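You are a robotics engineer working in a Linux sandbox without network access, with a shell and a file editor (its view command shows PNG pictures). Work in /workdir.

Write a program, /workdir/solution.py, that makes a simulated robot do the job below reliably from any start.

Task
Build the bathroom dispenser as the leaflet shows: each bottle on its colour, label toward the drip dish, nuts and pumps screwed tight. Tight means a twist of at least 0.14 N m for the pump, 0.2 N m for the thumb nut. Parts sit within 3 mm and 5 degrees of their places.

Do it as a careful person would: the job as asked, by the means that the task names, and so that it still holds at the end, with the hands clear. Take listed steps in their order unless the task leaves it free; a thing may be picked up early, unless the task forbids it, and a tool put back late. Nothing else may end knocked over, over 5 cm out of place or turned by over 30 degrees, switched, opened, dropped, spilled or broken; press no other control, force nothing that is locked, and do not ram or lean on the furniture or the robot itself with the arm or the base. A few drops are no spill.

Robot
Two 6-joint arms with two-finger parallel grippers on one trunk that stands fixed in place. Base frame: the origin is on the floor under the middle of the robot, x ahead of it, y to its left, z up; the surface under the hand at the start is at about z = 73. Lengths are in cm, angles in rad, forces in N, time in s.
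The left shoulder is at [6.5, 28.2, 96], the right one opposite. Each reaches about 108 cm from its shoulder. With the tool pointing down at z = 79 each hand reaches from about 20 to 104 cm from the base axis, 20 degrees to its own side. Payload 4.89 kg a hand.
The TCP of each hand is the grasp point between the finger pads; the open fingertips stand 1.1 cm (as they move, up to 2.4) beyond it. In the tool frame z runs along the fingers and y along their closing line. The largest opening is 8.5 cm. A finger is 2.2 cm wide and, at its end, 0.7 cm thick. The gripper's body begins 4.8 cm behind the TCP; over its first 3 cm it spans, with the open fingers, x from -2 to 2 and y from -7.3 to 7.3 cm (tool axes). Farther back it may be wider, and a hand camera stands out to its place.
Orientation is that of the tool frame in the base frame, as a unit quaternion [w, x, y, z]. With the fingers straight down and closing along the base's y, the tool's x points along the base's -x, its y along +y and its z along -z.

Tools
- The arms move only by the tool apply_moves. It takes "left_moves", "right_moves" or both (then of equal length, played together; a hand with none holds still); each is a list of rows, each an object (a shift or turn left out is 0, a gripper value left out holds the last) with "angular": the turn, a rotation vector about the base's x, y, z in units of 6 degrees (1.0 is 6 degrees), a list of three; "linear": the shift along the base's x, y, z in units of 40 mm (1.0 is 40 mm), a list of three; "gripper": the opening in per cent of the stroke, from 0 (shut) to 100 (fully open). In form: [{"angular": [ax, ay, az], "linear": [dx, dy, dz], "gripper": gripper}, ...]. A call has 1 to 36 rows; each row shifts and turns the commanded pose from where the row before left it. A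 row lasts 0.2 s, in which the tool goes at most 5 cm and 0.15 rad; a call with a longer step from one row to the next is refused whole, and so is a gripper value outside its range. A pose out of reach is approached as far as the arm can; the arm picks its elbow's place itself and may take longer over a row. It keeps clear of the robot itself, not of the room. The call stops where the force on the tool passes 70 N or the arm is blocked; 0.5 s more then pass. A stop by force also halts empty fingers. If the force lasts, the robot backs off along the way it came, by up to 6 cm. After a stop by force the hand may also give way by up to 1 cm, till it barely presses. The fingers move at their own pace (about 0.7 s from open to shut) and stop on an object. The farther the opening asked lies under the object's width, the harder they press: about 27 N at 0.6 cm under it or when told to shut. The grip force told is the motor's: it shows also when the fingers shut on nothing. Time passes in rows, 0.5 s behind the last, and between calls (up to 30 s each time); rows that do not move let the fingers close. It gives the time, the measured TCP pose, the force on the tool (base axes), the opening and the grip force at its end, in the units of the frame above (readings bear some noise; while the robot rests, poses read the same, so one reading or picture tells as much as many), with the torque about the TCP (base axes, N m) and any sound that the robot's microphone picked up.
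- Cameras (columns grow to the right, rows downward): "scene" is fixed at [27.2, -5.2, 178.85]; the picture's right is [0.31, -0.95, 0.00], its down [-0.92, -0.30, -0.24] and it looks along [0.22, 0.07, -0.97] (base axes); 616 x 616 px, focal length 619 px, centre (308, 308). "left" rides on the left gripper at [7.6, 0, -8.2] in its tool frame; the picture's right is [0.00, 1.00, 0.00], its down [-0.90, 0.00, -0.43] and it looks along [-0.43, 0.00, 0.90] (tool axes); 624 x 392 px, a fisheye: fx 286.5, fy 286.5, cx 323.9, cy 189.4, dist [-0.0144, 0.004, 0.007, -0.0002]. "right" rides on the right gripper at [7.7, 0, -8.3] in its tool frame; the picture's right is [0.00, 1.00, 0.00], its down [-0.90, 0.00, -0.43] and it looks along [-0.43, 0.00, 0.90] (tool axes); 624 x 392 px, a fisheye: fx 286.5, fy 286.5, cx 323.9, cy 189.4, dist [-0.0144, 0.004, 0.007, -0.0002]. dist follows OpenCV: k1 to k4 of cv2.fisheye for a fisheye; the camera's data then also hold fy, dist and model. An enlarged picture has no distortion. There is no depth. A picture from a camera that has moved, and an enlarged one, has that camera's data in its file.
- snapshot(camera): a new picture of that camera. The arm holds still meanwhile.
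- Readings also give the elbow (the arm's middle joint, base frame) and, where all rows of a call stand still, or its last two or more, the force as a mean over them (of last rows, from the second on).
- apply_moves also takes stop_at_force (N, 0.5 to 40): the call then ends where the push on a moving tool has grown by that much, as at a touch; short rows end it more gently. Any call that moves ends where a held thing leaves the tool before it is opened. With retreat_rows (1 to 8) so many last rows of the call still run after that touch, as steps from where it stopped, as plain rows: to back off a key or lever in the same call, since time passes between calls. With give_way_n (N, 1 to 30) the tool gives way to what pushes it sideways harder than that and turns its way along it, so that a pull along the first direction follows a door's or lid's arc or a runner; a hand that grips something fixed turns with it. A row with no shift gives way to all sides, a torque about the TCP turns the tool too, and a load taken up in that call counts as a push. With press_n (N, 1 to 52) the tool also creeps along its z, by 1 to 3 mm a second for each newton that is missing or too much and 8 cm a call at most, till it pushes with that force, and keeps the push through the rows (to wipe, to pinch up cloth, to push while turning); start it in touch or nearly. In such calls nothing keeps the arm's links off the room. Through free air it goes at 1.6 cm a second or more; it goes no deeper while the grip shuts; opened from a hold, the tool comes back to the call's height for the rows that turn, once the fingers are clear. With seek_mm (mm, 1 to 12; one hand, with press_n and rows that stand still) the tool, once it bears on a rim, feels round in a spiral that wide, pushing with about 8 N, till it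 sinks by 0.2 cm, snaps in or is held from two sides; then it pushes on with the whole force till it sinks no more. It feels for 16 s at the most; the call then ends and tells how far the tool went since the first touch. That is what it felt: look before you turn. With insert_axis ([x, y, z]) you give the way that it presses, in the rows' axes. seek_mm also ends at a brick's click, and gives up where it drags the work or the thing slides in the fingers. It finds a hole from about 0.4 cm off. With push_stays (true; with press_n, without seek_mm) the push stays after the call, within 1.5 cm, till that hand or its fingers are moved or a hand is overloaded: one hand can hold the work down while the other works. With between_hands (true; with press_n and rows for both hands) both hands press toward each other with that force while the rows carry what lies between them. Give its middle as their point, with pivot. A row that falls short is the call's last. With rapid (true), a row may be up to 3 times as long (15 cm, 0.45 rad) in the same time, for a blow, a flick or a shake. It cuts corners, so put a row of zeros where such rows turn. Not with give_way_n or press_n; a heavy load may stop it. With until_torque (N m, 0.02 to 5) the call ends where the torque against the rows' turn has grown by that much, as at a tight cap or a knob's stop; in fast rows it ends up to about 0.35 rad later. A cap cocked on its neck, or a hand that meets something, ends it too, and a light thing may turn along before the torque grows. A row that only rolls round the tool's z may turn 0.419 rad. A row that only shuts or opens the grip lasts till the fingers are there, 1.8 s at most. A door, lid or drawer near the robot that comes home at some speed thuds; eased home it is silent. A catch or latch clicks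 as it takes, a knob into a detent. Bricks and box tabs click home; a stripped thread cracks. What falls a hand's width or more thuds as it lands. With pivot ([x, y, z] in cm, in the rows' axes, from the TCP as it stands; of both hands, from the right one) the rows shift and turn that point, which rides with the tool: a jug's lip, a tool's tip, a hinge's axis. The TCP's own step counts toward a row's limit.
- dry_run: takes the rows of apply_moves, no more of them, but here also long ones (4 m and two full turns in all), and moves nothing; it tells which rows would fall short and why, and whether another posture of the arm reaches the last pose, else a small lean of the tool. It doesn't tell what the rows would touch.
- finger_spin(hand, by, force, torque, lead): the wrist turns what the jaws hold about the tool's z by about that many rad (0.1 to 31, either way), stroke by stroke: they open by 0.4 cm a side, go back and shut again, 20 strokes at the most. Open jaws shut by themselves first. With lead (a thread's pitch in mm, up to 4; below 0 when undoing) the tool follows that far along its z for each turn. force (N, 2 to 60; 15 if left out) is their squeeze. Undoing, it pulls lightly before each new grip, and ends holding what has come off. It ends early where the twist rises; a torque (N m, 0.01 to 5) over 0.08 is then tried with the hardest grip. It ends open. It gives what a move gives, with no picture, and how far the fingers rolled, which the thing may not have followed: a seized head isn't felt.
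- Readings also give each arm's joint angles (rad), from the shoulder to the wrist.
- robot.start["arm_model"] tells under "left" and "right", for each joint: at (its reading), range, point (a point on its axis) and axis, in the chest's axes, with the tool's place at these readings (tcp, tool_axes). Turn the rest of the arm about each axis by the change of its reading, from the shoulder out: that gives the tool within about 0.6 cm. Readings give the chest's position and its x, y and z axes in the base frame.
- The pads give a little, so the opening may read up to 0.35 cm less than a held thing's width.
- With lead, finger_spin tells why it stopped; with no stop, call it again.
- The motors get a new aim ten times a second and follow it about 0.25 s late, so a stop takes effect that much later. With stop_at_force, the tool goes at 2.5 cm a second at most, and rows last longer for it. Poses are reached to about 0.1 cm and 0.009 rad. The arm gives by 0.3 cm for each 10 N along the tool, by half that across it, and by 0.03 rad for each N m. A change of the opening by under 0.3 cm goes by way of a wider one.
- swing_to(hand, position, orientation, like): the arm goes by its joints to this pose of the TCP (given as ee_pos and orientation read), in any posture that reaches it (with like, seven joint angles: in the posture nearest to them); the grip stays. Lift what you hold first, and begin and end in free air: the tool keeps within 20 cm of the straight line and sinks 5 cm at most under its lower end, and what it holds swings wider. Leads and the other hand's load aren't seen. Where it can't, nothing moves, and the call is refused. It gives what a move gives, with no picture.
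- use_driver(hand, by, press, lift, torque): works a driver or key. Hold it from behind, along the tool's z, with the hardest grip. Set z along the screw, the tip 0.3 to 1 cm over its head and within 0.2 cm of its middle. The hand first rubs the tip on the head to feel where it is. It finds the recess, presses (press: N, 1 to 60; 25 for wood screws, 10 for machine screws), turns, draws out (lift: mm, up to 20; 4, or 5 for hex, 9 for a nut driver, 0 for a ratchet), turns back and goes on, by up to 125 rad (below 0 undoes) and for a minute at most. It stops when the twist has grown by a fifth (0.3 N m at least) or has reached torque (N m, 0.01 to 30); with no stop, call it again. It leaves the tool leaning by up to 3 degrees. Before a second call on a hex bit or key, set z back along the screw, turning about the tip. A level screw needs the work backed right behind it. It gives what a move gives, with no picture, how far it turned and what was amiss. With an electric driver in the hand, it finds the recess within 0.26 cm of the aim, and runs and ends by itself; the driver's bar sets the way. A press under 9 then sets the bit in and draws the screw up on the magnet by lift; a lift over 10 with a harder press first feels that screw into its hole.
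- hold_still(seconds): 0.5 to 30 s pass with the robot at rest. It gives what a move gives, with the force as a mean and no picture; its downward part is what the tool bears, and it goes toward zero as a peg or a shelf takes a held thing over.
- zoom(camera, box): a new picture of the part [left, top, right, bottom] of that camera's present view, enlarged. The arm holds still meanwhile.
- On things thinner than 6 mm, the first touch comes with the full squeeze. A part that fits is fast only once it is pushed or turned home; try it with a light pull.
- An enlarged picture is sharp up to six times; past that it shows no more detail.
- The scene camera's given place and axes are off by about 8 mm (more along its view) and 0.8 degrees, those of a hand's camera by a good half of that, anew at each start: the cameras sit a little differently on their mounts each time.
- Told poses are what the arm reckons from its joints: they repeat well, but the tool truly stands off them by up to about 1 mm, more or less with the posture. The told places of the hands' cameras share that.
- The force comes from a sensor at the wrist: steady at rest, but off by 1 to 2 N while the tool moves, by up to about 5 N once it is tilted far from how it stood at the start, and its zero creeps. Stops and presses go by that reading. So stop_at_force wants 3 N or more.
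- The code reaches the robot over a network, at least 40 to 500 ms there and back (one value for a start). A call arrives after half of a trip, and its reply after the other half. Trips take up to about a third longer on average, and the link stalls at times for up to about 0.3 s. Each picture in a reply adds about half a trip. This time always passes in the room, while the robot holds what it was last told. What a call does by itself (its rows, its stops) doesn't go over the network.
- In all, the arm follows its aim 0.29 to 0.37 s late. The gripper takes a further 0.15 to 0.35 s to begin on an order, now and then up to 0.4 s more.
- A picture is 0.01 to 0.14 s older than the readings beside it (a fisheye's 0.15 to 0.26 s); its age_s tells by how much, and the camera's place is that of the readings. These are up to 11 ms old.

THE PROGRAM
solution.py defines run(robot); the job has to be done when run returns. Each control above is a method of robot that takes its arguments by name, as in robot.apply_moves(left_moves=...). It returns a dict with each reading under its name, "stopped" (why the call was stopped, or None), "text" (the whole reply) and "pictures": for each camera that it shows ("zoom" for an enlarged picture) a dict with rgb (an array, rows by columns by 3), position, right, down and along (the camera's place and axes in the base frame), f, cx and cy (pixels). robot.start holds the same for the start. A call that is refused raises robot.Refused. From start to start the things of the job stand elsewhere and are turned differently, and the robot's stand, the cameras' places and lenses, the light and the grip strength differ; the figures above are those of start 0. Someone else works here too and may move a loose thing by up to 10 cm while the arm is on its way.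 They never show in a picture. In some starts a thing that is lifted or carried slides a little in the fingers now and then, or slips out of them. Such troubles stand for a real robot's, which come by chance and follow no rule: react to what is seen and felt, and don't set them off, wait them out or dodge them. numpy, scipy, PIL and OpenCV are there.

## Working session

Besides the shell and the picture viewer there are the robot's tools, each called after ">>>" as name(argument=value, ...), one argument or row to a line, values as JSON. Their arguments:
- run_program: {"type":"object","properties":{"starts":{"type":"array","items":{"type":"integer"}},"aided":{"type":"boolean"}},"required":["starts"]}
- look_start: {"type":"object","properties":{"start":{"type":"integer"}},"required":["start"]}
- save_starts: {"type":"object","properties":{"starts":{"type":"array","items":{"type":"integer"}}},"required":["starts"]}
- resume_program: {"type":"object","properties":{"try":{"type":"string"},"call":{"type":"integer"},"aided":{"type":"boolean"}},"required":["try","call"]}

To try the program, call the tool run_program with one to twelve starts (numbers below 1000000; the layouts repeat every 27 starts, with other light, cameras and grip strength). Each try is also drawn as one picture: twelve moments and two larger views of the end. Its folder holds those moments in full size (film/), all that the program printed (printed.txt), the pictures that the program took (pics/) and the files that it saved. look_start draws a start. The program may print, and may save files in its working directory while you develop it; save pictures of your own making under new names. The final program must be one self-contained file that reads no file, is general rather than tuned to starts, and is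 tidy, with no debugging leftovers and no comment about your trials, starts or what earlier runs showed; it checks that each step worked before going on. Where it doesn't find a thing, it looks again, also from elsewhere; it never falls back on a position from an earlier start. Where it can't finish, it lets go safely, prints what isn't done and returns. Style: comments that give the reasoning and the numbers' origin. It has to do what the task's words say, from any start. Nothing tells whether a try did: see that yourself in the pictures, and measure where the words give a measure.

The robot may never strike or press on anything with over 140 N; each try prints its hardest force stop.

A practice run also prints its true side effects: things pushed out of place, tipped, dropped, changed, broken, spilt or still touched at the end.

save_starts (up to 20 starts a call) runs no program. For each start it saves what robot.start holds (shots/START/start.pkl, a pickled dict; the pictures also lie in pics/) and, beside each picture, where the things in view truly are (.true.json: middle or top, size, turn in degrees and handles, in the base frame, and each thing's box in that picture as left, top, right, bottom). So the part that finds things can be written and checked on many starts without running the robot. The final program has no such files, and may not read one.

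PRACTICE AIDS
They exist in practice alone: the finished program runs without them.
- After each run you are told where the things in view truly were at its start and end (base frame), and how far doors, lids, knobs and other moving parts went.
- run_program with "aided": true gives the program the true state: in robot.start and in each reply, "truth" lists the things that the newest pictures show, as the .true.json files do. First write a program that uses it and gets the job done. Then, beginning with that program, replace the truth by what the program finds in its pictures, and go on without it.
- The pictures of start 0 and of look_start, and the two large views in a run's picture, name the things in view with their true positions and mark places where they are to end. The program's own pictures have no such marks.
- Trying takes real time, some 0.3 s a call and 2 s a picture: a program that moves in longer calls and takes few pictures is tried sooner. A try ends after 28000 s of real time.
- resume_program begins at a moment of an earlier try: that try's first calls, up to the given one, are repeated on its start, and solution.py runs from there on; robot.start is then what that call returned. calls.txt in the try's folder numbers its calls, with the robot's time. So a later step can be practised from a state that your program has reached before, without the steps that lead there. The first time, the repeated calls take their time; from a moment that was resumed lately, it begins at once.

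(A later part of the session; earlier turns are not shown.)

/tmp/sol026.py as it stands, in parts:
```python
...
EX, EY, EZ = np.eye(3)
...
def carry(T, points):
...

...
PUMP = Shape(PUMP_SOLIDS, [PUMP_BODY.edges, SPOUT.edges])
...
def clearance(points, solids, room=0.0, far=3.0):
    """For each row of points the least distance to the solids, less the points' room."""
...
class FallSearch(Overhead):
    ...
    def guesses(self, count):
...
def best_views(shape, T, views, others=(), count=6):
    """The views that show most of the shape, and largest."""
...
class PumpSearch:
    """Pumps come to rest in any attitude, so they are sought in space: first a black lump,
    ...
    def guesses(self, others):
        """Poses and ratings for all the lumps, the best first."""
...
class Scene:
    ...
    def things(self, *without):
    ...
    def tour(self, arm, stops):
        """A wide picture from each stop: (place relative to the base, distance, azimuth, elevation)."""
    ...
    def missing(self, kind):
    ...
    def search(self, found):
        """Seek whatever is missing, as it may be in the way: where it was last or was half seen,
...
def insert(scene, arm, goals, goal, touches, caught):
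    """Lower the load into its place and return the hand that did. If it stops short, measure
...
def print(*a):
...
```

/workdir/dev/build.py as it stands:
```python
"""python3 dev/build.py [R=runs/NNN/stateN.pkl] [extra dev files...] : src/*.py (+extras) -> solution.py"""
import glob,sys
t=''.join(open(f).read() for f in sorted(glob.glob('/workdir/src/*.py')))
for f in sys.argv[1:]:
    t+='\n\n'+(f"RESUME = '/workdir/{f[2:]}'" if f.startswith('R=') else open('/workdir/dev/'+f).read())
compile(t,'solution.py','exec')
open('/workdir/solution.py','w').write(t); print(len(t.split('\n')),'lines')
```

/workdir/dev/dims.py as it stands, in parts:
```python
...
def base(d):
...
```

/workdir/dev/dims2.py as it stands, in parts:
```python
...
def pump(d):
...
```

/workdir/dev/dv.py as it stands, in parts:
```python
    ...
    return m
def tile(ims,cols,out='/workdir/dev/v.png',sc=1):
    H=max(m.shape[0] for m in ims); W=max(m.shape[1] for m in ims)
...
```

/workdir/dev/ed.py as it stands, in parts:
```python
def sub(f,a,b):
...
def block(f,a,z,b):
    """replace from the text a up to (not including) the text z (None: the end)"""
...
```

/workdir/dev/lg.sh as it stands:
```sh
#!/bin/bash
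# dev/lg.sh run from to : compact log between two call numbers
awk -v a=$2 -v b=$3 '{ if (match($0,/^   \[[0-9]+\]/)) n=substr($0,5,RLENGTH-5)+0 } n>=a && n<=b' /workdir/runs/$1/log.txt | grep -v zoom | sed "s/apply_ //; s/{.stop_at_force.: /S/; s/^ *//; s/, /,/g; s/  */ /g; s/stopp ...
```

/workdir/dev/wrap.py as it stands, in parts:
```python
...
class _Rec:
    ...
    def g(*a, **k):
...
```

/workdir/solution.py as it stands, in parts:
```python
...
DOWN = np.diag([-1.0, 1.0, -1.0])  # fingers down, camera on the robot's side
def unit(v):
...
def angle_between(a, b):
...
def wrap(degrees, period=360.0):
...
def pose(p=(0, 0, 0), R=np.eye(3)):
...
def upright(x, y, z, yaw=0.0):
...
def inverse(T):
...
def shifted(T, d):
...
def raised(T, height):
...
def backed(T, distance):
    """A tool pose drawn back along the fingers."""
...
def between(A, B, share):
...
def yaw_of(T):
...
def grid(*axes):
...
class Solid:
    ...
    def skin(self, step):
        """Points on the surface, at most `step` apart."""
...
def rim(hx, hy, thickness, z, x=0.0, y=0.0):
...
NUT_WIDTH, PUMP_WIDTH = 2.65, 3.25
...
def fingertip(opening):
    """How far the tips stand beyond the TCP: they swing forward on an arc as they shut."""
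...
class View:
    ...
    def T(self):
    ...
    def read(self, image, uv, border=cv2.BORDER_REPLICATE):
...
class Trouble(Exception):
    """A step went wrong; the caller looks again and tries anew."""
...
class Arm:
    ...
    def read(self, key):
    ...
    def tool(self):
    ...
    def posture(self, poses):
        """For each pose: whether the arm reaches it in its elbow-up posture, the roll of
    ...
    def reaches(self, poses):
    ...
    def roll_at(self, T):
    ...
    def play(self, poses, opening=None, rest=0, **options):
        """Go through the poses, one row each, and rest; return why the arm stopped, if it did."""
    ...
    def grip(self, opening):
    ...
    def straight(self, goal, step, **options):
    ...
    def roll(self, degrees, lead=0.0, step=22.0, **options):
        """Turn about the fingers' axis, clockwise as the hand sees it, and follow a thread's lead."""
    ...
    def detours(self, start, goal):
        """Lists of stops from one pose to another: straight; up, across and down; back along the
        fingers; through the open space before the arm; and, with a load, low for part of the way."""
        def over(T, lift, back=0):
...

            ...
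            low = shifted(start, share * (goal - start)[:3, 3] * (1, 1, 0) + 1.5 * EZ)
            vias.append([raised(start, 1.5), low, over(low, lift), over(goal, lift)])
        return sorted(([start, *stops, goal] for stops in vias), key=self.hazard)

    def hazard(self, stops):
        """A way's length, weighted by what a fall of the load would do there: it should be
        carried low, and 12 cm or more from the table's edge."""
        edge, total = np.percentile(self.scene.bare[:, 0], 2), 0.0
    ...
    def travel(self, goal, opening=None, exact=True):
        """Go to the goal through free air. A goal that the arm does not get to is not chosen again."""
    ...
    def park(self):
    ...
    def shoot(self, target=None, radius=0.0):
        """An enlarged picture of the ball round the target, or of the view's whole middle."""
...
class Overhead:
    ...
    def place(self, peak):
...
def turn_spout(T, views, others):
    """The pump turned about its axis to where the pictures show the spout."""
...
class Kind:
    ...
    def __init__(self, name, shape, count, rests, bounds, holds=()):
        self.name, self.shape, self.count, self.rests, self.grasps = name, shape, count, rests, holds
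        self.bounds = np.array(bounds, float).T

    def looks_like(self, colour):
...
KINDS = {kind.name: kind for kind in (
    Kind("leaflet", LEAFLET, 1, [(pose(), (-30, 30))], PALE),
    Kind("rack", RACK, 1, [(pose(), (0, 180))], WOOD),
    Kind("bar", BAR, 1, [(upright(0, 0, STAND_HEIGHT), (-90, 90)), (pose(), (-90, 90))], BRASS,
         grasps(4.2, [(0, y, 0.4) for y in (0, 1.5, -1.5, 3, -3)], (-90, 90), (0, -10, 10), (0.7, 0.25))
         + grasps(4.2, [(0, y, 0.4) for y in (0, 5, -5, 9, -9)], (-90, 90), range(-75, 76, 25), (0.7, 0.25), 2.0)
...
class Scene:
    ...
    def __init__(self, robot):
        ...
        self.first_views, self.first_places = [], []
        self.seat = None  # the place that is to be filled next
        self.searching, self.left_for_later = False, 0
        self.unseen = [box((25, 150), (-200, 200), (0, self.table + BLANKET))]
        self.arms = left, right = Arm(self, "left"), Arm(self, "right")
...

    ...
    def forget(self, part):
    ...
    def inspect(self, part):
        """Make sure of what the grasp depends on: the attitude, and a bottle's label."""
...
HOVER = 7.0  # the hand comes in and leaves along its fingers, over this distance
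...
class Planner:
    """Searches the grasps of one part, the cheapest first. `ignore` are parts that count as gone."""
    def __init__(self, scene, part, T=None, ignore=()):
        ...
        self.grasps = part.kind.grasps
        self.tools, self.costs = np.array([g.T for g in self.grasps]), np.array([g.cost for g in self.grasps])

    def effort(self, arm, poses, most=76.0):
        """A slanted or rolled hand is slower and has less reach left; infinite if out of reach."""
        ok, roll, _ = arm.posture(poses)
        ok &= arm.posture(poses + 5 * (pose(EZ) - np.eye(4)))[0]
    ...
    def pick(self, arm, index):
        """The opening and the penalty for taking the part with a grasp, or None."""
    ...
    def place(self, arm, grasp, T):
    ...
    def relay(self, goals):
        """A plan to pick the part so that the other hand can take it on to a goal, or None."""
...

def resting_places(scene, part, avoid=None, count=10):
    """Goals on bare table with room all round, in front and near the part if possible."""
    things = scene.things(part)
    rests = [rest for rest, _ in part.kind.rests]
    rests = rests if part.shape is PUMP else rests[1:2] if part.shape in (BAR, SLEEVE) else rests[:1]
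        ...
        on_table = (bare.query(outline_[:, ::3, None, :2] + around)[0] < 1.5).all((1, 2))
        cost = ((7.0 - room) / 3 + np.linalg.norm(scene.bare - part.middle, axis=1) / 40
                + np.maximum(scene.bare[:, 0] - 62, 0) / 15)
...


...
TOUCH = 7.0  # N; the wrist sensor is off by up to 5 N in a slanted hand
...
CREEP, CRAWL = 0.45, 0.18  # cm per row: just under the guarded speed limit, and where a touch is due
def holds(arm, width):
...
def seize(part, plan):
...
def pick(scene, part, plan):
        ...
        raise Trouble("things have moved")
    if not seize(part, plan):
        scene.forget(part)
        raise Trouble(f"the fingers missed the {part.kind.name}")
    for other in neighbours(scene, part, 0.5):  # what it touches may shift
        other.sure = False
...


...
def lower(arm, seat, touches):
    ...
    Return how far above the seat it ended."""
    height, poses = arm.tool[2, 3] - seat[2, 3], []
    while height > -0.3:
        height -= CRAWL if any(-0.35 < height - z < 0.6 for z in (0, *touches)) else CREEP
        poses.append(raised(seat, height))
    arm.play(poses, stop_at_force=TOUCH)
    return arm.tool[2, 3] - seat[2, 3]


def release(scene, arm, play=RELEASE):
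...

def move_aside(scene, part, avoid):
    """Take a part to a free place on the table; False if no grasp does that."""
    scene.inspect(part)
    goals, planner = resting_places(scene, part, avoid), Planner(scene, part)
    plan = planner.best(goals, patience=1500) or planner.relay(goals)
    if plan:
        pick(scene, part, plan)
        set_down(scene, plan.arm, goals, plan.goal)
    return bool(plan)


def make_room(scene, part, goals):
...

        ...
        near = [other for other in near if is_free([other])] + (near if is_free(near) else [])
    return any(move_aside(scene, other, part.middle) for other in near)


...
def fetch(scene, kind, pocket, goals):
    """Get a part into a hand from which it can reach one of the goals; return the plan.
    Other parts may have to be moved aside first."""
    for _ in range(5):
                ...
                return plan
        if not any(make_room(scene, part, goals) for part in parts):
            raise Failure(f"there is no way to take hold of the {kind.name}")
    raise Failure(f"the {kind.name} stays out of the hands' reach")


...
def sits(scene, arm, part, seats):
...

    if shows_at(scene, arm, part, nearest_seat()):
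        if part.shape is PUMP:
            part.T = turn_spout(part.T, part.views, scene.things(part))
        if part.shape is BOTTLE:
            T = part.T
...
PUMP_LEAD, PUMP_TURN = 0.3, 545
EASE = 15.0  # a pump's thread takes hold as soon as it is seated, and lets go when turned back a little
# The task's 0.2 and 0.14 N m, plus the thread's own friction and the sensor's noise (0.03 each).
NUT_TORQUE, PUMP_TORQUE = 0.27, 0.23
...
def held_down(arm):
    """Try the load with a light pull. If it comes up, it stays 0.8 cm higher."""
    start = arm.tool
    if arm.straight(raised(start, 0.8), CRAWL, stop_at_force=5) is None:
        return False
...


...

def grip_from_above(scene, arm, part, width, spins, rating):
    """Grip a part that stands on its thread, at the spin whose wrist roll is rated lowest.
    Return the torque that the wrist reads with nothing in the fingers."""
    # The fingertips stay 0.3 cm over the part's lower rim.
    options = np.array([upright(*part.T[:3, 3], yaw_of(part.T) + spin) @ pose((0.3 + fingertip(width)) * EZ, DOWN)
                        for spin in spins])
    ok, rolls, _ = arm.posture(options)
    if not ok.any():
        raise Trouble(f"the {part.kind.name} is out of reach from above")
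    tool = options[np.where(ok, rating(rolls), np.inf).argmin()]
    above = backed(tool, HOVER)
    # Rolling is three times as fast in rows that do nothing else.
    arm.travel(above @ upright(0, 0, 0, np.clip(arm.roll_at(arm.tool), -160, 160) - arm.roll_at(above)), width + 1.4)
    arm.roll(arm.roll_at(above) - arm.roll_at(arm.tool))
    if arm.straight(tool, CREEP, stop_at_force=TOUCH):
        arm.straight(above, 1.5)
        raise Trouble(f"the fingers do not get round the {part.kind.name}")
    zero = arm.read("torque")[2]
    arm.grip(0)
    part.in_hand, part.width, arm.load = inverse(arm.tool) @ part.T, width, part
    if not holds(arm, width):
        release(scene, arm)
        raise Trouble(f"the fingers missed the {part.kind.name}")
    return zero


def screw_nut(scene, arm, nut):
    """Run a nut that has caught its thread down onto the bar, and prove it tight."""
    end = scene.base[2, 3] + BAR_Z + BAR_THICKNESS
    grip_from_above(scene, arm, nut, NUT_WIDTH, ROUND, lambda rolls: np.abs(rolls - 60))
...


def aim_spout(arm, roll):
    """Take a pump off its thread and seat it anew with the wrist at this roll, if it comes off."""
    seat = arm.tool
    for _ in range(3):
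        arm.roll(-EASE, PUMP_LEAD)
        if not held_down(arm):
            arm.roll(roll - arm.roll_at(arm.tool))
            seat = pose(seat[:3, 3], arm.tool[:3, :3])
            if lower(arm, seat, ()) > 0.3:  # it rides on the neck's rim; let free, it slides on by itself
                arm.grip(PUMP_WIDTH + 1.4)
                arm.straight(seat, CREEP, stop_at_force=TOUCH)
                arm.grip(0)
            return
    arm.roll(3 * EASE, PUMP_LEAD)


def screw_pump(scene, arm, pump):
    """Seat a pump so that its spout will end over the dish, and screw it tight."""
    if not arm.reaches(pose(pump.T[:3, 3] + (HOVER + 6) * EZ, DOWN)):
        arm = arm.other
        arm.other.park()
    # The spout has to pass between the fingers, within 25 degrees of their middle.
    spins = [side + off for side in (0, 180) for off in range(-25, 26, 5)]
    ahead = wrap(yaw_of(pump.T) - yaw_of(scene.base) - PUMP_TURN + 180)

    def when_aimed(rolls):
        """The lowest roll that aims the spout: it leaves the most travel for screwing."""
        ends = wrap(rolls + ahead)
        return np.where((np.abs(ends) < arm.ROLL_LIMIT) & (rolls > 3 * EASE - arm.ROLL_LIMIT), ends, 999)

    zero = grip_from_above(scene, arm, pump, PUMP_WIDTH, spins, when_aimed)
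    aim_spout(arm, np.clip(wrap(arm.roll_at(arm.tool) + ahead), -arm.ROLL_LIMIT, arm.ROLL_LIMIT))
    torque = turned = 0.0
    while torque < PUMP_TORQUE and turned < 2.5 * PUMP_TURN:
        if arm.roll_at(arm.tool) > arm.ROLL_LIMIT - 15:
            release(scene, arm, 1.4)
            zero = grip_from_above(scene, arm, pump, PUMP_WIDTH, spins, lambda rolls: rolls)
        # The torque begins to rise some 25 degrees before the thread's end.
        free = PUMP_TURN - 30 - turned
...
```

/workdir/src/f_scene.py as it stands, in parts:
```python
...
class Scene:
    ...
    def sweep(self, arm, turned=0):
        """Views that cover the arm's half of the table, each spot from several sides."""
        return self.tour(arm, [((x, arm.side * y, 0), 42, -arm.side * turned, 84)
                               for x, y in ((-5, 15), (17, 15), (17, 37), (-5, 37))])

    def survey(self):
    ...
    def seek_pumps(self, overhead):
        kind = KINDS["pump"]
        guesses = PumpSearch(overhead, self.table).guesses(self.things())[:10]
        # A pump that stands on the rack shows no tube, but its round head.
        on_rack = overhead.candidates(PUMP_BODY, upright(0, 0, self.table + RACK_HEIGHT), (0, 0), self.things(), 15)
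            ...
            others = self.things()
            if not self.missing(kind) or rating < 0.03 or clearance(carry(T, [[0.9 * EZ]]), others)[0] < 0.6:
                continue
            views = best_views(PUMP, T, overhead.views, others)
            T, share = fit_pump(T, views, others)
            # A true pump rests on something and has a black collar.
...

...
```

```bash
cd /workdir; dev/lg.sh 026_start5 275 319 200 | head -70; echo; dev/lg.sh 026_start20 425 470 200 | head -70
```

```text
[275] 880s r n16 p[63.65,1.96,101.62] F[0.0,-0.5,-0.5] Tz0.01 op3.24/40.2 
fit None v1 s0.67 [-0.06 0.02 -0.03] yaw -0.0 tilt 0.0 d [-0.06 0.02 -0.03] 0.0
fit None v1 s0.74 [-0.06 0.06 0.16] yaw 0.0 tilt 0.0 d [-0.06 0.06 0.16] 0.0
fit None v2 s0.83 [ 63.55 1.84 101.68] yaw 146.0 tilt 178.3 d [-0.05 -0.13 0.04] 1.7
[278] 882s r n3 p[63.64,1.96,101.46] F[-0.1,-0.4,-0.2] Tz0.02 op3.24/40.6 
[279] 890s r n35 S7.0} p[63.61,2.1,89.47] F[-0.7,-1.0,5.0] Tz0.02 op3.24/40.7 
[280] 891s r n1 p[63.61,2.09,89.47] F[-0.1,-0.3,-0.2] Tz0.02 op4.16/0.1 
[281] 893s r n7 p[63.6,2.3,96.21] F[-0.3,-0.3,-0.6] Tz0.01 op4.16/0.0 
fit None v1 s0.75 [-0.05 0.02 -0.04] yaw -0.0 tilt 0.0 d [-0.05 0.02 -0.04] 0.0
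fit None v1 s0.77 [-0.03 -0.02 0.09] yaw 0.0 tilt 0.0 d [-0.03 -0.02 0.09] 0.0
fit PUMP v2 s0.78 [63.49 1.97 86.71] yaw 136.4 tilt 0.2 d [-0.05 0.04 -0.13] 1.5
The pump sits 0.6 mm and 0.2 degrees off its place.
[284] 896s r n3 p[63.62,1.84,96.43] F[0.0,-0.5,-0.3] Tz0.0 op4.67/0.1 
[285] 897s r n1 p[63.62,1.85,96.42] F[0.5,-0.1,0.2] Tz0.01 op4.67/0.0 
[286] 901s r n16 S7.0} p[63.39,2.02,89.36] F[0.2,-0.3,0.2] Tz0.02 op4.67/0.1 
[287] 902s r n1 p[63.44,2.02,89.38] F[0.6,0.0,-0.1] Tz0.01 op3.27/40.9 
[288] 903s r n1 p[63.44,2.03,89.4] F[0.5,-0.1,-0.6] Tz-0.58 op3.24/40.6 
[289] 904s r n5 S5} p[63.45,2.04,89.43] F[0.2,-0.8,-0.3] Tz0.02 op3.24/41.4 STOP3
[290] 905s r n1 p[63.45,2.04,89.4] F[0.2,0.1,-0.1] Tz0.03 op3.24/40.5 
[291] 906s r n1 p[63.47,2.05,89.4] F[0.1,-0.7,-0.3] Tz0.01 op3.24/40.7 
[292] 908s r n5 S5} p[63.45,2.02,90.16] F[-0.1,0.0,-0.9] Tz0.01 op3.24/41.2 
[293] 911s r n10 p[63.46,2.04,90.13] F[0.2,-0.3,-0.6] Tz0.01 op3.24/41.4 
[294] 913s r n5 S7.0} p[63.48,2.08,89.41] F[-0.2,-0.5,0.8] Tz0.01 op3.24/40.5 STOP5
[295] 922s r n28 {'until_torque': 0.08} p[63.43,2.03,89.13] F[0.2,-0.6,-0.6] Tz0.04 op3.24/40.9 
[296] 923s r n1 p[63.43,2.03,89.13] F[-0.3,-0.6,0.0] Tz0.01 op4.64/0.0 
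[297] 925s r n7 p[63.38,2.06,96.13] F[-0.6,-0.3,-0.4] Tz0.0 op4.64/0.0 
[298] 926s r n3 p[63.37,1.93,96.12] F[0.2,0.2,-0.5] Tz0.01 op4.64/0.1 
[299] 929s r n9 p[63.36,1.94,96.13] F[-0.4,-0.3,-0.2] Tz0.02 op4.64/0.0 
[300] 933s r n16 S7.0} p[63.35,1.96,89.09] F[0.0,-0.7,0.1] Tz0.03 op4.64/0.0 
[301] 934s r n1 p[63.38,1.95,89.1] F[1.0,-0.8,0.2] Tz0.02 op3.27/41.1 
[302] 939s r n16 {'until_torque': 0.08} p[63.45,1.96,88.96] F[2.0,0.4,-0.6] Tz0.05 op3.27/41.0 
[303] 940s r n1 p[63.31,1.98,88.93] F[0.1,-0.5,0.4] Tz0.01 op4.64/0.2 
[304] 942s r n7 p[63.34,1.97,95.92] F[-0.2,-0.1,-0.5] Tz0.01 op4.64/0.1 
[305] 944s r n3 p[63.52,1.97,96.03] F[0.0,-0.6,-0.7] Tz0.01 op4.64/0.1 
[306] 948s r n15 p[63.51,1.97,96.04] F[-0.4,-0.2,0.0] Tz0.01 op4.64/0.0 
[307] 952s r n16 S7.0} p[63.54,1.98,88.97] F[0.2,-0.1,0.4] Tz0.03 op4.64/0.1 
[308] 953s r n1 p[63.55,1.97,88.97] F[0.1,-0.3,-0.1] Tz0.04 op3.24/41.0 
[309] 954s r n1 p[63.55,1.96,88.97] F[0.1,-0.3,0.6] Tz0.08 op3.24/41.0 
[310] 955s r n1 p[63.55,2.01,88.98] F[0.0,1.1,0.0] Tz0.09 op3.24/41.0 
[311] 956s r n1 p[63.57,2.0,88.97] F[0.5,0.0,0.2] Tz0.12 op3.24/40.7 
[312] 957s r n1 p[63.52,1.99,88.98] F[2.0,1.5,-0.3] Tz0.14 op3.24/40.8 
[313] 958s r n1 p[63.55,2.04,88.98] F[0.5,0.6,0.2] Tz0.18 op3.24/40.8 
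[314] 958s r n1 p[63.56,1.98,88.97] F[0.1,1.7,0.2] Tz0.19 op3.24/40.6 
[315] 959s r n1 p[63.57,2.01,88.96] F[0.0,0.9,-0.7] Tz0.22 op3.24/41.1 
[316] 960s r n1 p[63.53,2.05,88.96] F[1.9,0.8,0.1] Tz0.25 op3.24/40.9 
[317] 961s r n1 p[63.54,2.02,88.95] F[0.4,0.0,-0.2] Tz0.27 op3.24/40.7 
[318] 963s r n1 p[63.55,2.03,88.95] F[0.2,0.0,-0.3] Tz0.01 op4.64/0.0 
[319] 965s r n7 p[63.54,1.94,95.98] F[0.0,-0.8,-0.9] Tz0.01 op4.64/0.1 
The pump holds 0.24 N m after 542 degrees.
STATE pump 319

[425] 1367s r n7 p[65.91,9.82,91.61] F[-1.0,1.4,-0.4] Tz-0.11 op4.16/0.0 
fit None v1 s0.73 [ 0.13 -0.04 -0.07] yaw -0.0 tilt 0.0 d [ 0.13 -0.04 -0.07] 0.0
fit None v1 s0.69 [-0.07 0.03 0.05] yaw -0.0 tilt 0.0 d [-0.07 0.03 0.05] 0.0
fit PUMP v2 s0.74 [73.49 11.12 86.78] yaw -72.8 tilt 0.4 d [-0.05 0.06 -0.07] 1.9
The pump sits 0.8 mm and 0.4 degrees off its place.
[428] 1372s r n15 p[73.51,11.06,96.45] F[0.5,-0.9,0.1] Tz0.03 op4.67/0.1 
[429] 1373s r n2 p[73.5,11.06,96.48] F[0.4,-1.0,0.6] Tz0.02 op4.67/0.1 
[430] 1378s r n16 S7.0} p[73.48,11.06,89.38] F[0.3,-0.6,0.7] Tz0.04 op4.67/0.1 
[431] 1380s r n1 p[73.51,11.16,89.43] F[-0.3,-0.4,0.5] Tz-0.01 op3.27/29.6 
[432] 1381s r n1 p[73.49,11.12,89.5] F[-3.7,-2.3,0.3] Tz-0.69 op3.35/29.5 
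[433] 1382s r n5 S5} p[73.24,11.12,89.5] F[-7.5,-0.4,0.3] Tz0.04 op3.32/30.2 STOP4
[434] 1384s r n2 p[73.45,11.13,89.53] F[-8.7,-1.9,2.0] Tz0.02 op3.32/29.8 
[435] 1385s r n1 p[73.47,11.02,89.5] F[-8.6,-5.2,1.3] Tz0.01 op3.32/29.7 
[436] 1386s r n5 S5} p[73.64,11.13,90.35] F[-3.5,-1.5,1.6] Tz0.02 op3.32/30.2 
[437] 1389s r n9 p[73.71,11.05,90.3] F[0.6,-2.2,0.2] Tz0.02 op3.27/29.4 
[438] 1390s r n5 S7.0} p[73.64,11.13,90.27] F[1.3,-3.2,1.2] Tz0.02 op3.27/29.0 STOP3
[439] 1392s r n1 p[73.53,11.24,90.27] F[0.8,-0.6,0.2] Tz0.02 op4.67/0.1 
[440] 1393s r n2 S7.0} p[73.44,11.14,89.37] F[0.8,-0.7,0.5] Tz0.03 op4.67/0.1 
[441] 1395s r n1 p[73.45,11.12,89.38] F[0.9,-1.0,0.4] Tz0.02 op3.24/29.4 
[442] 1402s r n27 {'until_torque': 0.08} p[73.5,11.13,89.18] F[0.8,-2.6,3.0] Tz0.03 op3.24/29.7 
[443] 1404s r n1 p[73.46,11.15,89.14] F[0.3,-0.6,0.3] Tz0.02 op4.64/0.0 
[444] 1406s r n7 p[73.46,11.02,96.13] F[0.4,-0.5,0.2] Tz0.01 op4.64/0.0 
[445] 1407s r n3 p[73.46,11.17,96.16] F[0.4,-0.2,0.2] Tz0.01 op4.64/0.1 
[446] 1410s r n9 p[73.44,11.18,96.25] F[0.2,-1.0,0.7] Tz0.03 op4.64/0.0 
[447] 1412s r n16 S7.0} p[73.4,11.21,93.34] F[-0.1,-0.3,1.8] Tz0.02 op4.67/0.8 STOP9
[448] 1414s r n2 p[73.49,11.1,96.16] F[0.6,-0.8,-0.2] Tz0.01 op4.64/0.2 
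! Trying again,since the fingers do not get round the pump.
[449] 1415s r n3 p[73.5,11.1,96.16] F[0.7,-0.9,0.0] Tz0.01 op4.64/0.2 
[450] 1418s r n10 p[73.38,11.14,96.23] F[0.4,-0.6,0.3] Tz0.02 op4.64/0.2 
[451] 1422s r n16 S7.0} p[73.36,11.17,89.15] F[0.7,-0.7,0.5] Tz0.05 op4.64/0.0 
[452] 1424s r n1 p[73.46,11.08,89.22] F[1.7,-2.6,1.2] Tz-0.07 op3.27/29.4 
[453] 1425s r n1 p[73.52,11.22,89.23] F[4.8,4.0,0.0] Tz-0.86 op3.35/29.4 
[454] 1427s r n5 S5} p[73.51,11.23,89.24] F[1.2,0.6,0.4] Tz-0.28 op3.27/29.8 STOP4
[455] 1428s r n1 p[73.51,11.23,89.24] F[1.8,1.7,0.4] Tz-0.51 op3.27/29.4 
[456] 1429s r n1 p[73.21,11.57,89.24] F[-3.6,9.4,0.4] Tz-0.73 op3.32/29.8 
[457] 1430s r n5 S5} p[73.19,11.58,89.23] F[0.3,0.1,0.4] Tz-0.11 op3.32/29.9 STOP3
[458] 1431s r n1 p[73.19,11.58,89.23] F[0.2,-0.4,0.4] Tz-0.09 op3.32/29.4 
[459] 1432s r n1 p[72.94,11.95,89.24] F[-5.8,10.4,1.0] Tz-0.81 op3.27/29.8 
[460] 1434s r n5 S5} p[72.95,11.99,89.27] F[0.2,-0.1,1.2] Tz0.0 op3.24/29.7 STOP4
[461] 1435s r n1 p[72.96,11.99,89.27] F[-0.1,0.9,0.8] Tz0.01 op3.24/29.7 
[462] 1436s r n3 p[73.29,11.69,89.36] F[10.4,-1.7,2.6] Tz0.15 op3.24/30.1 
[463] 1438s r n1 p[73.31,11.71,89.4] F[0.5,-0.4,0.8] Tz0.01 op4.64/0.1 
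[464] 1440s r n7 p[72.9,12.34,96.2] F[0.6,-0.5,0.2] Tz0.01 op4.64/0.1 
[465] 1442s r n3 p[73.27,11.66,96.39] F[0.5,-0.9,-0.1] Tz0.04 op4.64/0.0 
[466] 1446s r n15 p[73.31,11.6,96.29] F[0.3,-0.5,0.5] Tz0.02 op4.64/0.0 
[467] 1450s r n16 S7.0} p[73.31,11.56,89.32] F[0.5,-0.9,0.3] Tz0.04 op4.64/0.5 
[468] 1451s r n1 p[73.45,11.21,89.4] F[1.3,-10.9,3.3] Tz0.08 op3.27/29.4 
[469] 1453s r n28 {'until_torque': 0.08} p[73.42,10.91,89.41] F[0.5,-1.3,0.7] Tz0.0 op3.27/29.2 stopped in row 3 (right hand): the torque grew by the amount asked; the commanded pose is now the measur
[470] 1454s r n1 p[73.4,10.88,89.4] F[-0.4,-2.0,0.3] Tz0.07 op3.27/30.1 
```

```bash
cd /workdir; cat dev/acc.py | head -30; cat > dev/aim.py <<'E'
import sys,re,glob
for d in sorted(sum([glob.glob('runs/'+a+'_start*') for a in sys.argv[1:]],[])):
    try: L=[l for l in open(d+'/log.txt') if l.startswith('   [') and 'zoom' not in l or 'pump' in l and not l.startswith(' ')]
    except: continue
    for i,l in enumerate(L):
        if l.startswith('The pump sits'):
            out=[]
            for m in L[i+1:i+22]:
                if 'until_torque' in m: break
                if not m.startswith('   ['): out.append(m.strip()[:20]); continue
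                n=re.search(r' n(\d+)',m).group(1); tz=re.search(r'Tz(\S+)',m).group(1); op=re.search(r'op([\d.]+)',m).group(1); z=re.search(r'p\[[^,]*,[^,]*, ([\d.]+)',m).group(1)
                if float(op)>4: continue
                if "'stop_at_force': 5" in m: out.append('HELD' if 'stopped' in m else 'FREE')
                else: out.append(f'n{n}:{tz}')
            print(d[5:],' '.join(out))
E
python3 dev/aim.py 026 025 024 | cut -c1-170
```

```text
import pickle,sys,numpy as np
from scipy.spatial.transform import Rotation as R
np.set_printoptions(precision=2,suppress=True,linewidth=200,sign=' ')
def recs(d,n=10**9):
    with open(d+'/rec.pkl','rb') as f:
        out=[pickle.load(f)]
        try:
            while len(out)<=n: out.append(pickle.load(f))
        except EOFError: pass
        return out
if __name__=='__main__':
    rs=recs(sys.argv[1]); prev=rs[0]; h=sys.argv[2]; cum=np.zeros(6)
    q=lambda r:R.from_quat(np.roll(r[h+'_orientation'],-1))
    for i,(n,k,r) in enumerate(rs[1:]):
        if n=='apply_moves' and h+'_moves' in k:
            d=sum(np.array(m.get('linear',[0,0,0]),float) for m in k[h+'_moves'])*4
            Q=q(prev)
            for m in k[h+'_moves']: Q=R.from_rotvec(np.radians(6)*np.array(m.get('angular',[0,0,0]),float))*Q
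            e=np.r_[np.array(r[h+'_ee_pos'])-prev[h+'_ee_pos']-d,np.degrees((q(r)*Q.inv()).as_rotvec())]
            cum+=e*(not r['stopped'])
            print(i+1,len(k[h+'_moves']),'d',d,'e',e,'cum',cum,'S' if r['stopped'] else '')
        if h+'_ee_pos' in r: prev=r
024_start12 n1:0.0 n1:-0.46 HELD n1:0.02 n1:0.01 FREE n5:-0.01 n5:0.01
024_start12 n1:0.01 n1:-0.39 HELD n1:0.0 n1:0.0 FREE n2:-0.02 n5:-0.01
024_start12 n1:0.01 n1:-0.39 HELD n1:0.01 n1:-0.01 FREE n3:-0.01 n5:-0.01
024_start18 n1:-0.02 n1:-0.48 HELD n1:0.01 n1:-0.01 FREE n8:0.0 n5:0.01
024_start18 n1:0.0 n1:-0.42 HELD n1:-0.01 n1:-0.01 FREE n3:-0.02 n5:-0.01
024_start18 n1:0.01 n1:-0.22 HELD n1:0.01 n1:0.02 FREE n1:0.0 n5:-0.01
024_start20 n1:0.0 n1:-0.54 HELD n1:0.03 n1:0.03 FREE n1:0.01 n5:-0.01
024_start20 n1:0.02 n1:-0.52 HELD n1:0.03 n1:-0.31 HELD n1:0.03 n1:0.02 FREE n2:0.01 n4:0.0
024_start26 n1:0.02 n1:-0.51 HELD n1:0.01 n1:-0.38 HELD n1:0.01 n1:0.01 FREE n5:0.01 n5:0.01
024_start9 n1:-0.02 n1:-0.57 HELD n1:-0.04 n1:-0.04 FREE n2:-0.04 n5:-0.04
024_start9 n1:-0.04 n1:-0.61 HELD n1:-0.02 n1:-0.04 FREE n3:-0.04 n5:-0.03
024_start9 n1:-0.03 n1:-0.4 HELD n1:-0.04 n1:-0.03 FREE n2:-0.04 n5:-0.04
025_start13 n1:0.03 n1:-0.17 HELD n1:0.03 n1:0.01 FREE n1:0.01 n5:0.02
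025_start13 n1:0.01 n1:-0.5 HELD n1:-0.02 n1:-0.01 FREE n2:-0.01 n5:0.0
025_start4 n1:0.05 n1:-0.35 HELD n1:0.04 n1:0.03 FREE n2:0.04 n5:0.04
025_start4 n1:0.05 n1:-0.44 HELD n1:0.04 n1:0.03 FREE n12:0.04 n5:0.01
025_start4 n1:0.07 n1:-0.27 HELD n1:0.04 n1:0.06 FREE n1:0.03 n5:0.05
026_start1 n1:0.04 n1:-0.36 HELD n1:0.03 n1:0.02 FREE n1:0.03 n5:0.0
026_start1 n1:0.03 n1:-0.2 HELD n1:0.02 n1:0.03 FREE n4:0.0 n5:0.03
026_start1 n1:0.05 n1:-0.31 HELD n1:0.05 n1:0.05 FREE n1:0.03 n5:0.06
026_start16 n1:-0.01 n1:-0.62 HELD n1:0.0 n1:-0.02 FREE n8:0.0 n5:-0.04
026_start16 n1:-0.01 n1:-0.49 HELD n1:0.0 n1:-0.02 FREE n1:-0.02 n5:-0.04
026_start16 n1:-0.01 n1:-0.47 HELD n1:0.0 n1:-0.41 HELD n1:-0.01 n1:0.0 FREE n2:-0.02 n5:0.0
026_start19 n1:-0.02 n1:-0.46 HELD n1:-0.01 n1:0.0 FREE n5:-0.01 n5:-0.04
026_start19 n1:0.03 n1:-0.46 HELD n1:0.02 n1:0.02 FREE n2:0.02 n5:0.0
026_start19 n1:0.01 n1:-0.53 HELD n1:-0.02 n1:-0.02 FREE n6:-0.01 n5:0.0
026_start20 n1:0.03 n1:-0.48 HELD n1:0.0 n1:0.01 FREE n2:0.0 n5:-0.02
026_start20 n1:-0.01 n1:-0.69 HELD n2:0.02 n1:0.01 FREE n9:0.02 n5:0.02 n1:0.02
026_start22 n1:0.0 n1:-0.4 HELD n1:-0.01 n1:-0.01 FREE n4:-0.02 n5:-0.01
026_start22 n1:0.01 n1:-0.35 HELD n1:0.0 n1:0.0 FREE n9:0.0 n5:-0.03
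026_start22 n1:0.0 n1:-0.4 HELD n1:0.0 n1:-0.01 FREE n8:-0.02 n5:-0.01
026_start23 n1:-0.01 n1:-0.52 HELD n1:0.0 n1:-0.51 HELD n1:-0.01 n1:-0.01 FREE n10:-0.03 n5:-0.01
026_start23 n1:0.04 n1:-0.47 HELD n1:0.02 n1:0.02 FREE n3:0.0 n5:0.01
026_start23 n1:0.03 n1:-0.47 HELD n1:0.02 n1:0.02 FREE n8:0.02 n5:0.01
026_start25 n1:0.0 n1:-0.5 HELD n1:-0.02 n1:-0.02 FREE n2:-0.03 n5:-0.01
026_start25 n1:-0.01 n1:-0.37 HELD n1:0.0 n1:-0.01 FREE n14:-0.02 n5:-0.05
026_start25 n1:-0.03 n1:-0.5 HELD n1:-0.02 n1:-0.02 FREE n3:-0.05 n5:-0.04
026_start5 n1:0.01 n1:-0.58 HELD n1:0.03 n1:0.01 FREE n10:0.01 n5:0.01
026_start5 ! Trying again, sinc ! Trying again, sinc Not done, since the 
```

```bash
cd /workdir; cat dev/ed.py; cat > /tmp/e1.py <<'E'
import sys; sys.path.insert(0,'/workdir/dev')
from ed import *
# A
sub('f_scene','''        guesses = PumpSearch(overhead, self.table).guesses(self.things())[:10]
''','''        guesses, fits = PumpSearch(overhead, self.table).guesses(self.things()), 0
''')
sub('f_scene','''            if not self.missing(kind) or rating < 0.03 or clearance(carry(T, [[0.9 * EZ]]), others)[0] < 0.6:
                continue
            views = best_views(PUMP, T, overhead.views, others)
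''','''            if not self.missing(kind) or rating < 0.03 or fits == 14:
                break
            if clearance(carry(T, [[0.9 * EZ]]), others)[0] < 0.6:
                continue
            views, fits = best_views(PUMP, T, overhead.views, others), fits + 1
''')
# B
sub('f_scene','''        return self.tour(arm, [((x, arm.side * y, 0), 42, -arm.side * turned, 84)
                               for x, y in ((-5, 15), (17, 15), (17, 37), (-5, 37))])
''','''        return self.tour(arm, [((x, arm.side * y, 0), 42, -arm.side * turned, 66 if turned else 84)
                               for x, y in ((-5, 15), (17, 15), (17, 37), (6, 45), (-5, 37))])
''')
E
python3 /tmp/e1.py; grep -n "18" dev/wrap.py
```

```text
def sub(f,a,b):
    f='/workdir/'+f; t=open(f).read(); assert t.count(a)==1,(f,t.count(a),a); open(f,'w').write(t.replace(a,b))
def block(f,a,z,b):
    """replace from the text a up to (not including) the text z (None: the end)"""
    f='/workdir/'+f; t=open(f).read(); assert t.count(a)==1,(f,t.count(a),a); i=t.index(a); j=len(t) if z is None else t.index(z,i+1)
    open(f,'w').write(t[:i]+b+t[j:])
72:    sc.first_views = sc.first_views[-18:]; sc.readings = nowTraceback (most recent call last):
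  File "/tmp/e1.py", line 4, in <module>
    sub('f_scene','''        guesses = PumpSearch(overhead, self.table).guesses(self.things())[:10]
    ~~~^^^^^^^^^^^^^^^^^^^^^^^^^^^^^^^^^^^^^^^^^^^^^^^^^^^^^^^^^^^^^^^^^^^^^^^^^^^^^^^^^^^^^^^^^^^^
    ''','''        guesses, fits = PumpSearch(overhead, self.table).guesses(self.things()), 0
    ^^^^^^^^^^^^^^^^^^^^^^^^^^^^^^^^^^^^^^^^^^^^^^^^^^^^^^^^^^^^^^^^^^^^^^^^^^^^^^^^^^^^^^^^^
    ''')
    ^^^^
  File "/workdir/dev/ed.py", line 2, in sub
    f='/workdir/'+f; t=open(f).read(); assert t.count(a)==1,(f,t.count(a),a); open(f,'w').write(t.replace(a,b))
                       ~~~~^^^
FileNotFoundError: [Errno 2] No such file or directory: '/workdir/f_scene'
```

```bash
cd /workdir; sed -i "s#f='/workdir/'+f;#f='/workdir/'+(f if '/' in f else 'src/'+f+'.py');#" dev/ed.py; python3 /tmp/e1.py
sed -i "s/sc.first_views\[-18:\]/sc.first_views[-(18 if int(_os.path.basename(run)[:3]) < 27 else 20):]/" dev/wrap.py
cat > /tmp/e2.py <<'E'
import sys; sys.path.insert(0,'/workdir/dev')
from ed import *
# C
sub('f_scene','''        self.name, self.shape, self.count, self.rests, self.grasps = name, shape, count, rests, holds
        self.bounds = np.array(bounds, float).T
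''','''        self.name, self.shape, self.count, self.rests = name, shape, count, rests
        self.bounds = np.array(bounds, float).T
        self.grasps = [grasp for grasp in holds if self.fits_between_fingers(grasp)]

    def fits_between_fingers(self, grasp):
        """From 2.5 cm behind the TCP on, the fingers' inner links close in to a gap of 2.6 cm."""
        x, y, z = carry(inverse(grasp.T), self.shape.skin(0.8)).T
        return not ((z < -2.5) & (np.abs(x) < 2.0) & (np.abs(y) > 1.3)).any()
''')
# D
sub('f_scene','''        self.seat = None  # the place that is to be filled next
''','''        self.seat = None  # the place that is to be filled next
        self.misses = []  # tool poses at which the fingers failed to take hold
''')
sub('g_plan','''        self.tools, self.costs = np.array([g.T for g in self.grasps]), np.array([g.cost for g in self.grasps])
''','''        self.tools, self.costs = np.array([g.T for g in self.grasps]), np.array([g.cost for g in self.grasps])
        for miss in scene.misses:  # another grasp is preferred to one within 1 cm and 12 degrees of a miss
            off = inverse(miss) @ self.T @ self.tools
            self.costs += (np.linalg.norm(off[:, :3, 3], axis=1) < 1) & (np.abs(off[:, (1, 2), (1, 2)]).min(1) > 0.978)
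''')
sub('h_steps','''    if not seize(part, plan):
        scene.forget(part)
''','''    if not seize(part, plan):
        scene.misses.append(part.T @ plan.grasp.T)
        scene.forget(part)
''')
# E
sub('g_plan','''def resting_places(scene, part, avoid=None, count=10):
    """Goals on bare table with room all round, in front and near the part if possible."""
    things = scene.things(part)
''','''def resting_places(scene, part, avoid=None, near=None):
    """Goals on bare table with room all round, in front and near the part (or a place) if possible."""
    things, near = scene.things(part), part.middle if near is None else near
''')
sub('g_plan','''np.linalg.norm(scene.bare - part.middle, axis=1) / 40''','''np.linalg.norm(scene.bare - near, axis=1) / 40''')
sub('h_steps','''def move_aside(scene, part, avoid):
    """Take a part to a free place on the table; False if no grasp does that."""
    scene.inspect(part)
    goals, planner = resting_places(scene, part, avoid), Planner(scene, part)
    plan = planner.best(goals, patience=1500) or planner.relay(goals)
    if plan:
        pick(scene, part, plan)
        set_down(scene, plan.arm, goals, plan.goal)
    return bool(plan)

''','''def move_to(scene, part, places):
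    """Take a part to one of these places on the table; False if no grasp does that."""
    scene.inspect(part)
    planner = Planner(scene, part)
    plan = places and (planner.best(places, patience=1500) or planner.relay(places))
    if plan:
        pick(scene, part, plan)
        set_down(scene, plan.arm, places, plan.goal)
    return bool(plan)


def stop_over(scene, part, goals):
    """Lay a part where one hand can take it on to a goal; False if that cannot be done."""
    places = sorted(resting_places(scene, part, near=scene.base[:3, 3]), key=lambda place: place.cost)
    useful = (place for place in places[:60] if Planner(scene, part, place.T).best(goals, patience=30))
    return move_to(scene, part, list(itertools.islice(useful, 24)))

''')
sub('h_steps','''    return any(move_aside(scene, other, part.middle) for other in near)
''','''    return any(move_to(scene, other, resting_places(scene, other, avoid=part.middle)) for other in near)
''')
sub('h_steps','''    Other parts may have to be moved aside first."""''','''    It may have to be laid down on the way, or other parts moved aside first."""''')
sub('h_steps','''        if not any(make_room(scene, part, goals) for part in parts):
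''','''        if not (any(stop_over(scene, part, goals) for part in free)
                or any(make_room(scene, part, goals) for part in parts)):
''')
# H
sub('d_arm','''            vias.append([raised(start, 1.5), low, over(low, lift), over(goal, lift)])
''','''            vias.append([raised(start, 1.5), low, over(low, lift), over(goal, lift)])
        aside = unit(np.cross(EZ, (goal - start)[:3, 3]))
        for share, distance, lift in grid((0.5, 0.8), (-12, -6, 6, 12), (0, 6)):
            bend = over(shifted(between(start, goal, share), distance * aside), lift)
            vias.append([over(start, lift), bend, over(goal, lift)])
''')
sub('d_arm','''        fingers; through the open space before the arm; and, with a load, low for part of the way."""''',
'''        fingers; through the open space before the arm; and, with a load, low or round a bend."""''')
# I
sub('h_steps','''    height, poses = arm.tool[2, 3] - seat[2, 3], []
''','''    height, poses, unloaded = arm.tool[2, 3] - seat[2, 3], [], arm.read("contact_force")[2]
''')
sub('h_steps','''    arm.play(poses, stop_at_force=TOUCH)
    return arm.tool[2, 3] - seat[2, 3]
''','''    # Going 0.3 cm too far gives up to 10 N. Under 2.5 N the part sits higher in the fingers than it seemed.
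    if not arm.play(poses, stop_at_force=TOUCH) and arm.read("contact_force")[2] - unloaded < 2.5:
        arm.straight(raised(arm.tool, -1.2), CRAWL, stop_at_force=TOUCH)
    return arm.tool[2, 3] - seat[2, 3]
''')
# F
block('i_screw','def grip_from_above','def screw_nut','''def grip_from_above(scene, arm, part, width, spins, rating):
    """Grip a part that stands on its thread, at the spin whose wrist roll is rated lowest.
    Return the torque that the wrist reads with nothing in the fingers."""
    # The fingertips stay 0.3 cm over the part's lower rim.
    grasp = pose((0.3 + fingertip(width)) * EZ, DOWN)
    above = backed(upright(*part.T[:3, 3]) @ grasp, HOVER)
    # Rolling is three times as fast in rows that do nothing else, so it comes after the way there.
    arm.travel(above @ upright(0, 0, 0, np.clip(arm.roll_at(arm.tool), -160, 160) - arm.roll_at(above)), width + 1.4)
    if part.shape is PUMP:  # from here the spout shows best, and the fingers have to miss it
        part.T = turn_spout(part.T, [arm.shoot(part.middle + 5 * EZ, 7)], scene.things(part))
    options = np.array([upright(*part.T[:3, 3], yaw_of(part.T) + spin) @ grasp for spin in spins])
    ok, rolls, _ = arm.posture(options)
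    if not ok.any():
        raise Trouble(f"the {part.kind.name} is out of reach from above")
    best = np.where(ok, rating(rolls), np.inf).argmin()
    arm.roll(rolls[best] - arm.roll_at(arm.tool))
    if arm.straight(options[best], CREEP, stop_at_force=TOUCH):
        arm.straight(backed(options[best], HOVER), 1.5)
        raise Trouble(f"the fingers do not get round the {part.kind.name}")
    zero = arm.read("torque")[2]
    arm.grip(0)
    part.in_hand, part.width, arm.load = inverse(arm.tool) @ part.T, width, part
    if not holds(arm, width):
        release(scene, arm)
        raise Trouble(f"the fingers missed the {part.kind.name}")
    return zero


''')
block('i_screw','def aim_spout','    torque = turned = 0.0','''def aim_spout(arm, roll):
    """Take a pump off its thread and seat it anew with the wrist at this roll, if it comes off.

    The thread takes hold as soon as the pump is seated. It lets go to a light pull at its
    very start, which is a hard stop and so is sought in small steps.
    """
    seat = arm.tool
    for _ in range(5):
        arm.roll(-EASE)
        if not held_down(arm):
            arm.roll(roll - arm.roll_at(arm.tool))
            seat = pose(seat[:3, 3], arm.tool[:3, :3])
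            if lower(arm, seat, ()) > 0.3:  # it rides on the neck's rim; let free, it slides on by itself
                arm.grip(PUMP_WIDTH + 1.4)
                arm.straight(seat, CREEP, stop_at_force=TOUCH)
                arm.grip(0)
            return


def screw_pump(scene, arm, pump):
    """Seat a pump so that its spout will end over the dish, and screw it tight."""
    if not arm.reaches(pose(pump.T[:3, 3] + (HOVER + 6) * EZ, DOWN)):
        arm = arm.other
        arm.other.park()
    # The spout has to pass between the fingers, which leave it 30 degrees to either side.
    spins = [side + off for side in (0, 180) for off in range(-15, 16, 5)]

    def aimed(rolls):
        """From the roll at which the pump is gripped, the roll that aims its spout."""
        return wrap(rolls + yaw_of(pump.T) - yaw_of(scene.base) - PUMP_TURN + 180)

    def rating(rolls):
        """The lower that roll, the more travel is left for screwing."""
        return np.where((np.abs(aimed(rolls)) < arm.ROLL_LIMIT) & (rolls > 5 * EASE - arm.ROLL_LIMIT), aimed(rolls), 999)

    zero = grip_from_above(scene, arm, pump, PUMP_WIDTH, spins, rating)
    aim_spout(arm, np.clip(aimed(arm.roll_at(arm.tool)), -arm.ROLL_LIMIT, arm.ROLL_LIMIT))
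''')
sub('i_screw','''EASE = 15.0  # a pump's thread takes hold as soon as it is seated, and lets go when turned back a little
''','''EASE = 3.0  # turned by this much against a hard stop, the pads give and do not slip
''')
sub('i_screw','''    """Try the load with a light pull. If it comes up, it stays 0.8 cm higher."""''','''    """Try the load with a light pull. If it comes up, it stays 0.7 cm higher."""''')
sub('i_screw','raised(start, 0.8)','raised(start, 0.7)')
sub('h_steps','''        if part.shape is PUMP:
            part.T = turn_spout(part.T, part.views, scene.things(part))
''','')
E
python3 /tmp/e2.py; python3 dev/build.py; cat > /tmp/t.py <<'E'
import time; t=time.time()
exec(open('/workdir/solution.py').read())
print(time.time()-t)
for k in KINDS.values(): print(k.name,len(k.grasps))
b=KINDS['bottle']
print(sorted({(round(g.width,1),round(carry(g.T,fingertip(g.width)*EZ*0)[2],0), round(angle_between(g.T[:3,2],-EZ))) for g in b.grasps})[:200])
E
python3 /tmp/t.py
```

```text
2618 lines
1.004349708557129
leaflet 0
rack 0
bar 324
bottle 380
sleeve 1080
dish 702
pump 8468
nut 2496
[(2.4, np.float64(12.0), 90), (2.4, np.float64(13.0), 0), (2.4, np.float64(13.0), 15), (2.4, np.float64(13.0), 45), (4.6, np.float64(2.0), 105), (4.6, np.float64(2.0), 120), (4.6, np.float64(2.0), 135), (4.6, np.float64(3.0), 60), (4.6, np.float64(3.0), 75), (4.6, np.float64(3.0), 90), (4.6, np.float64(4.0), 120), (4.6, np.float64(5.0), 75), (4.6, np.float64(5.0), 90), (4.6, np.float64(5.0), 105), (4.6, np.float64(7.0), 120), (4.6, np.float64(8.0), 60), (4.6, np.float64(8.0), 75), (4.6, np.float64(8.0), 90), (4.6, np.float64(8.0), 105), (4.6, np.float64(9.0), 0), (4.6, np.float64(9.0), 15), (4.6, np.float64(9.0), 30), (4.6, np.float64(9.0), 45), (4.6, np.float64(9.0), 60), (4.6, np.float64(10.0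), 0), (4.6, np.float64(10.0), 15), (4.6, np.float64(10.0), 30), (4.6, np.float64(10.0), 45)]
```

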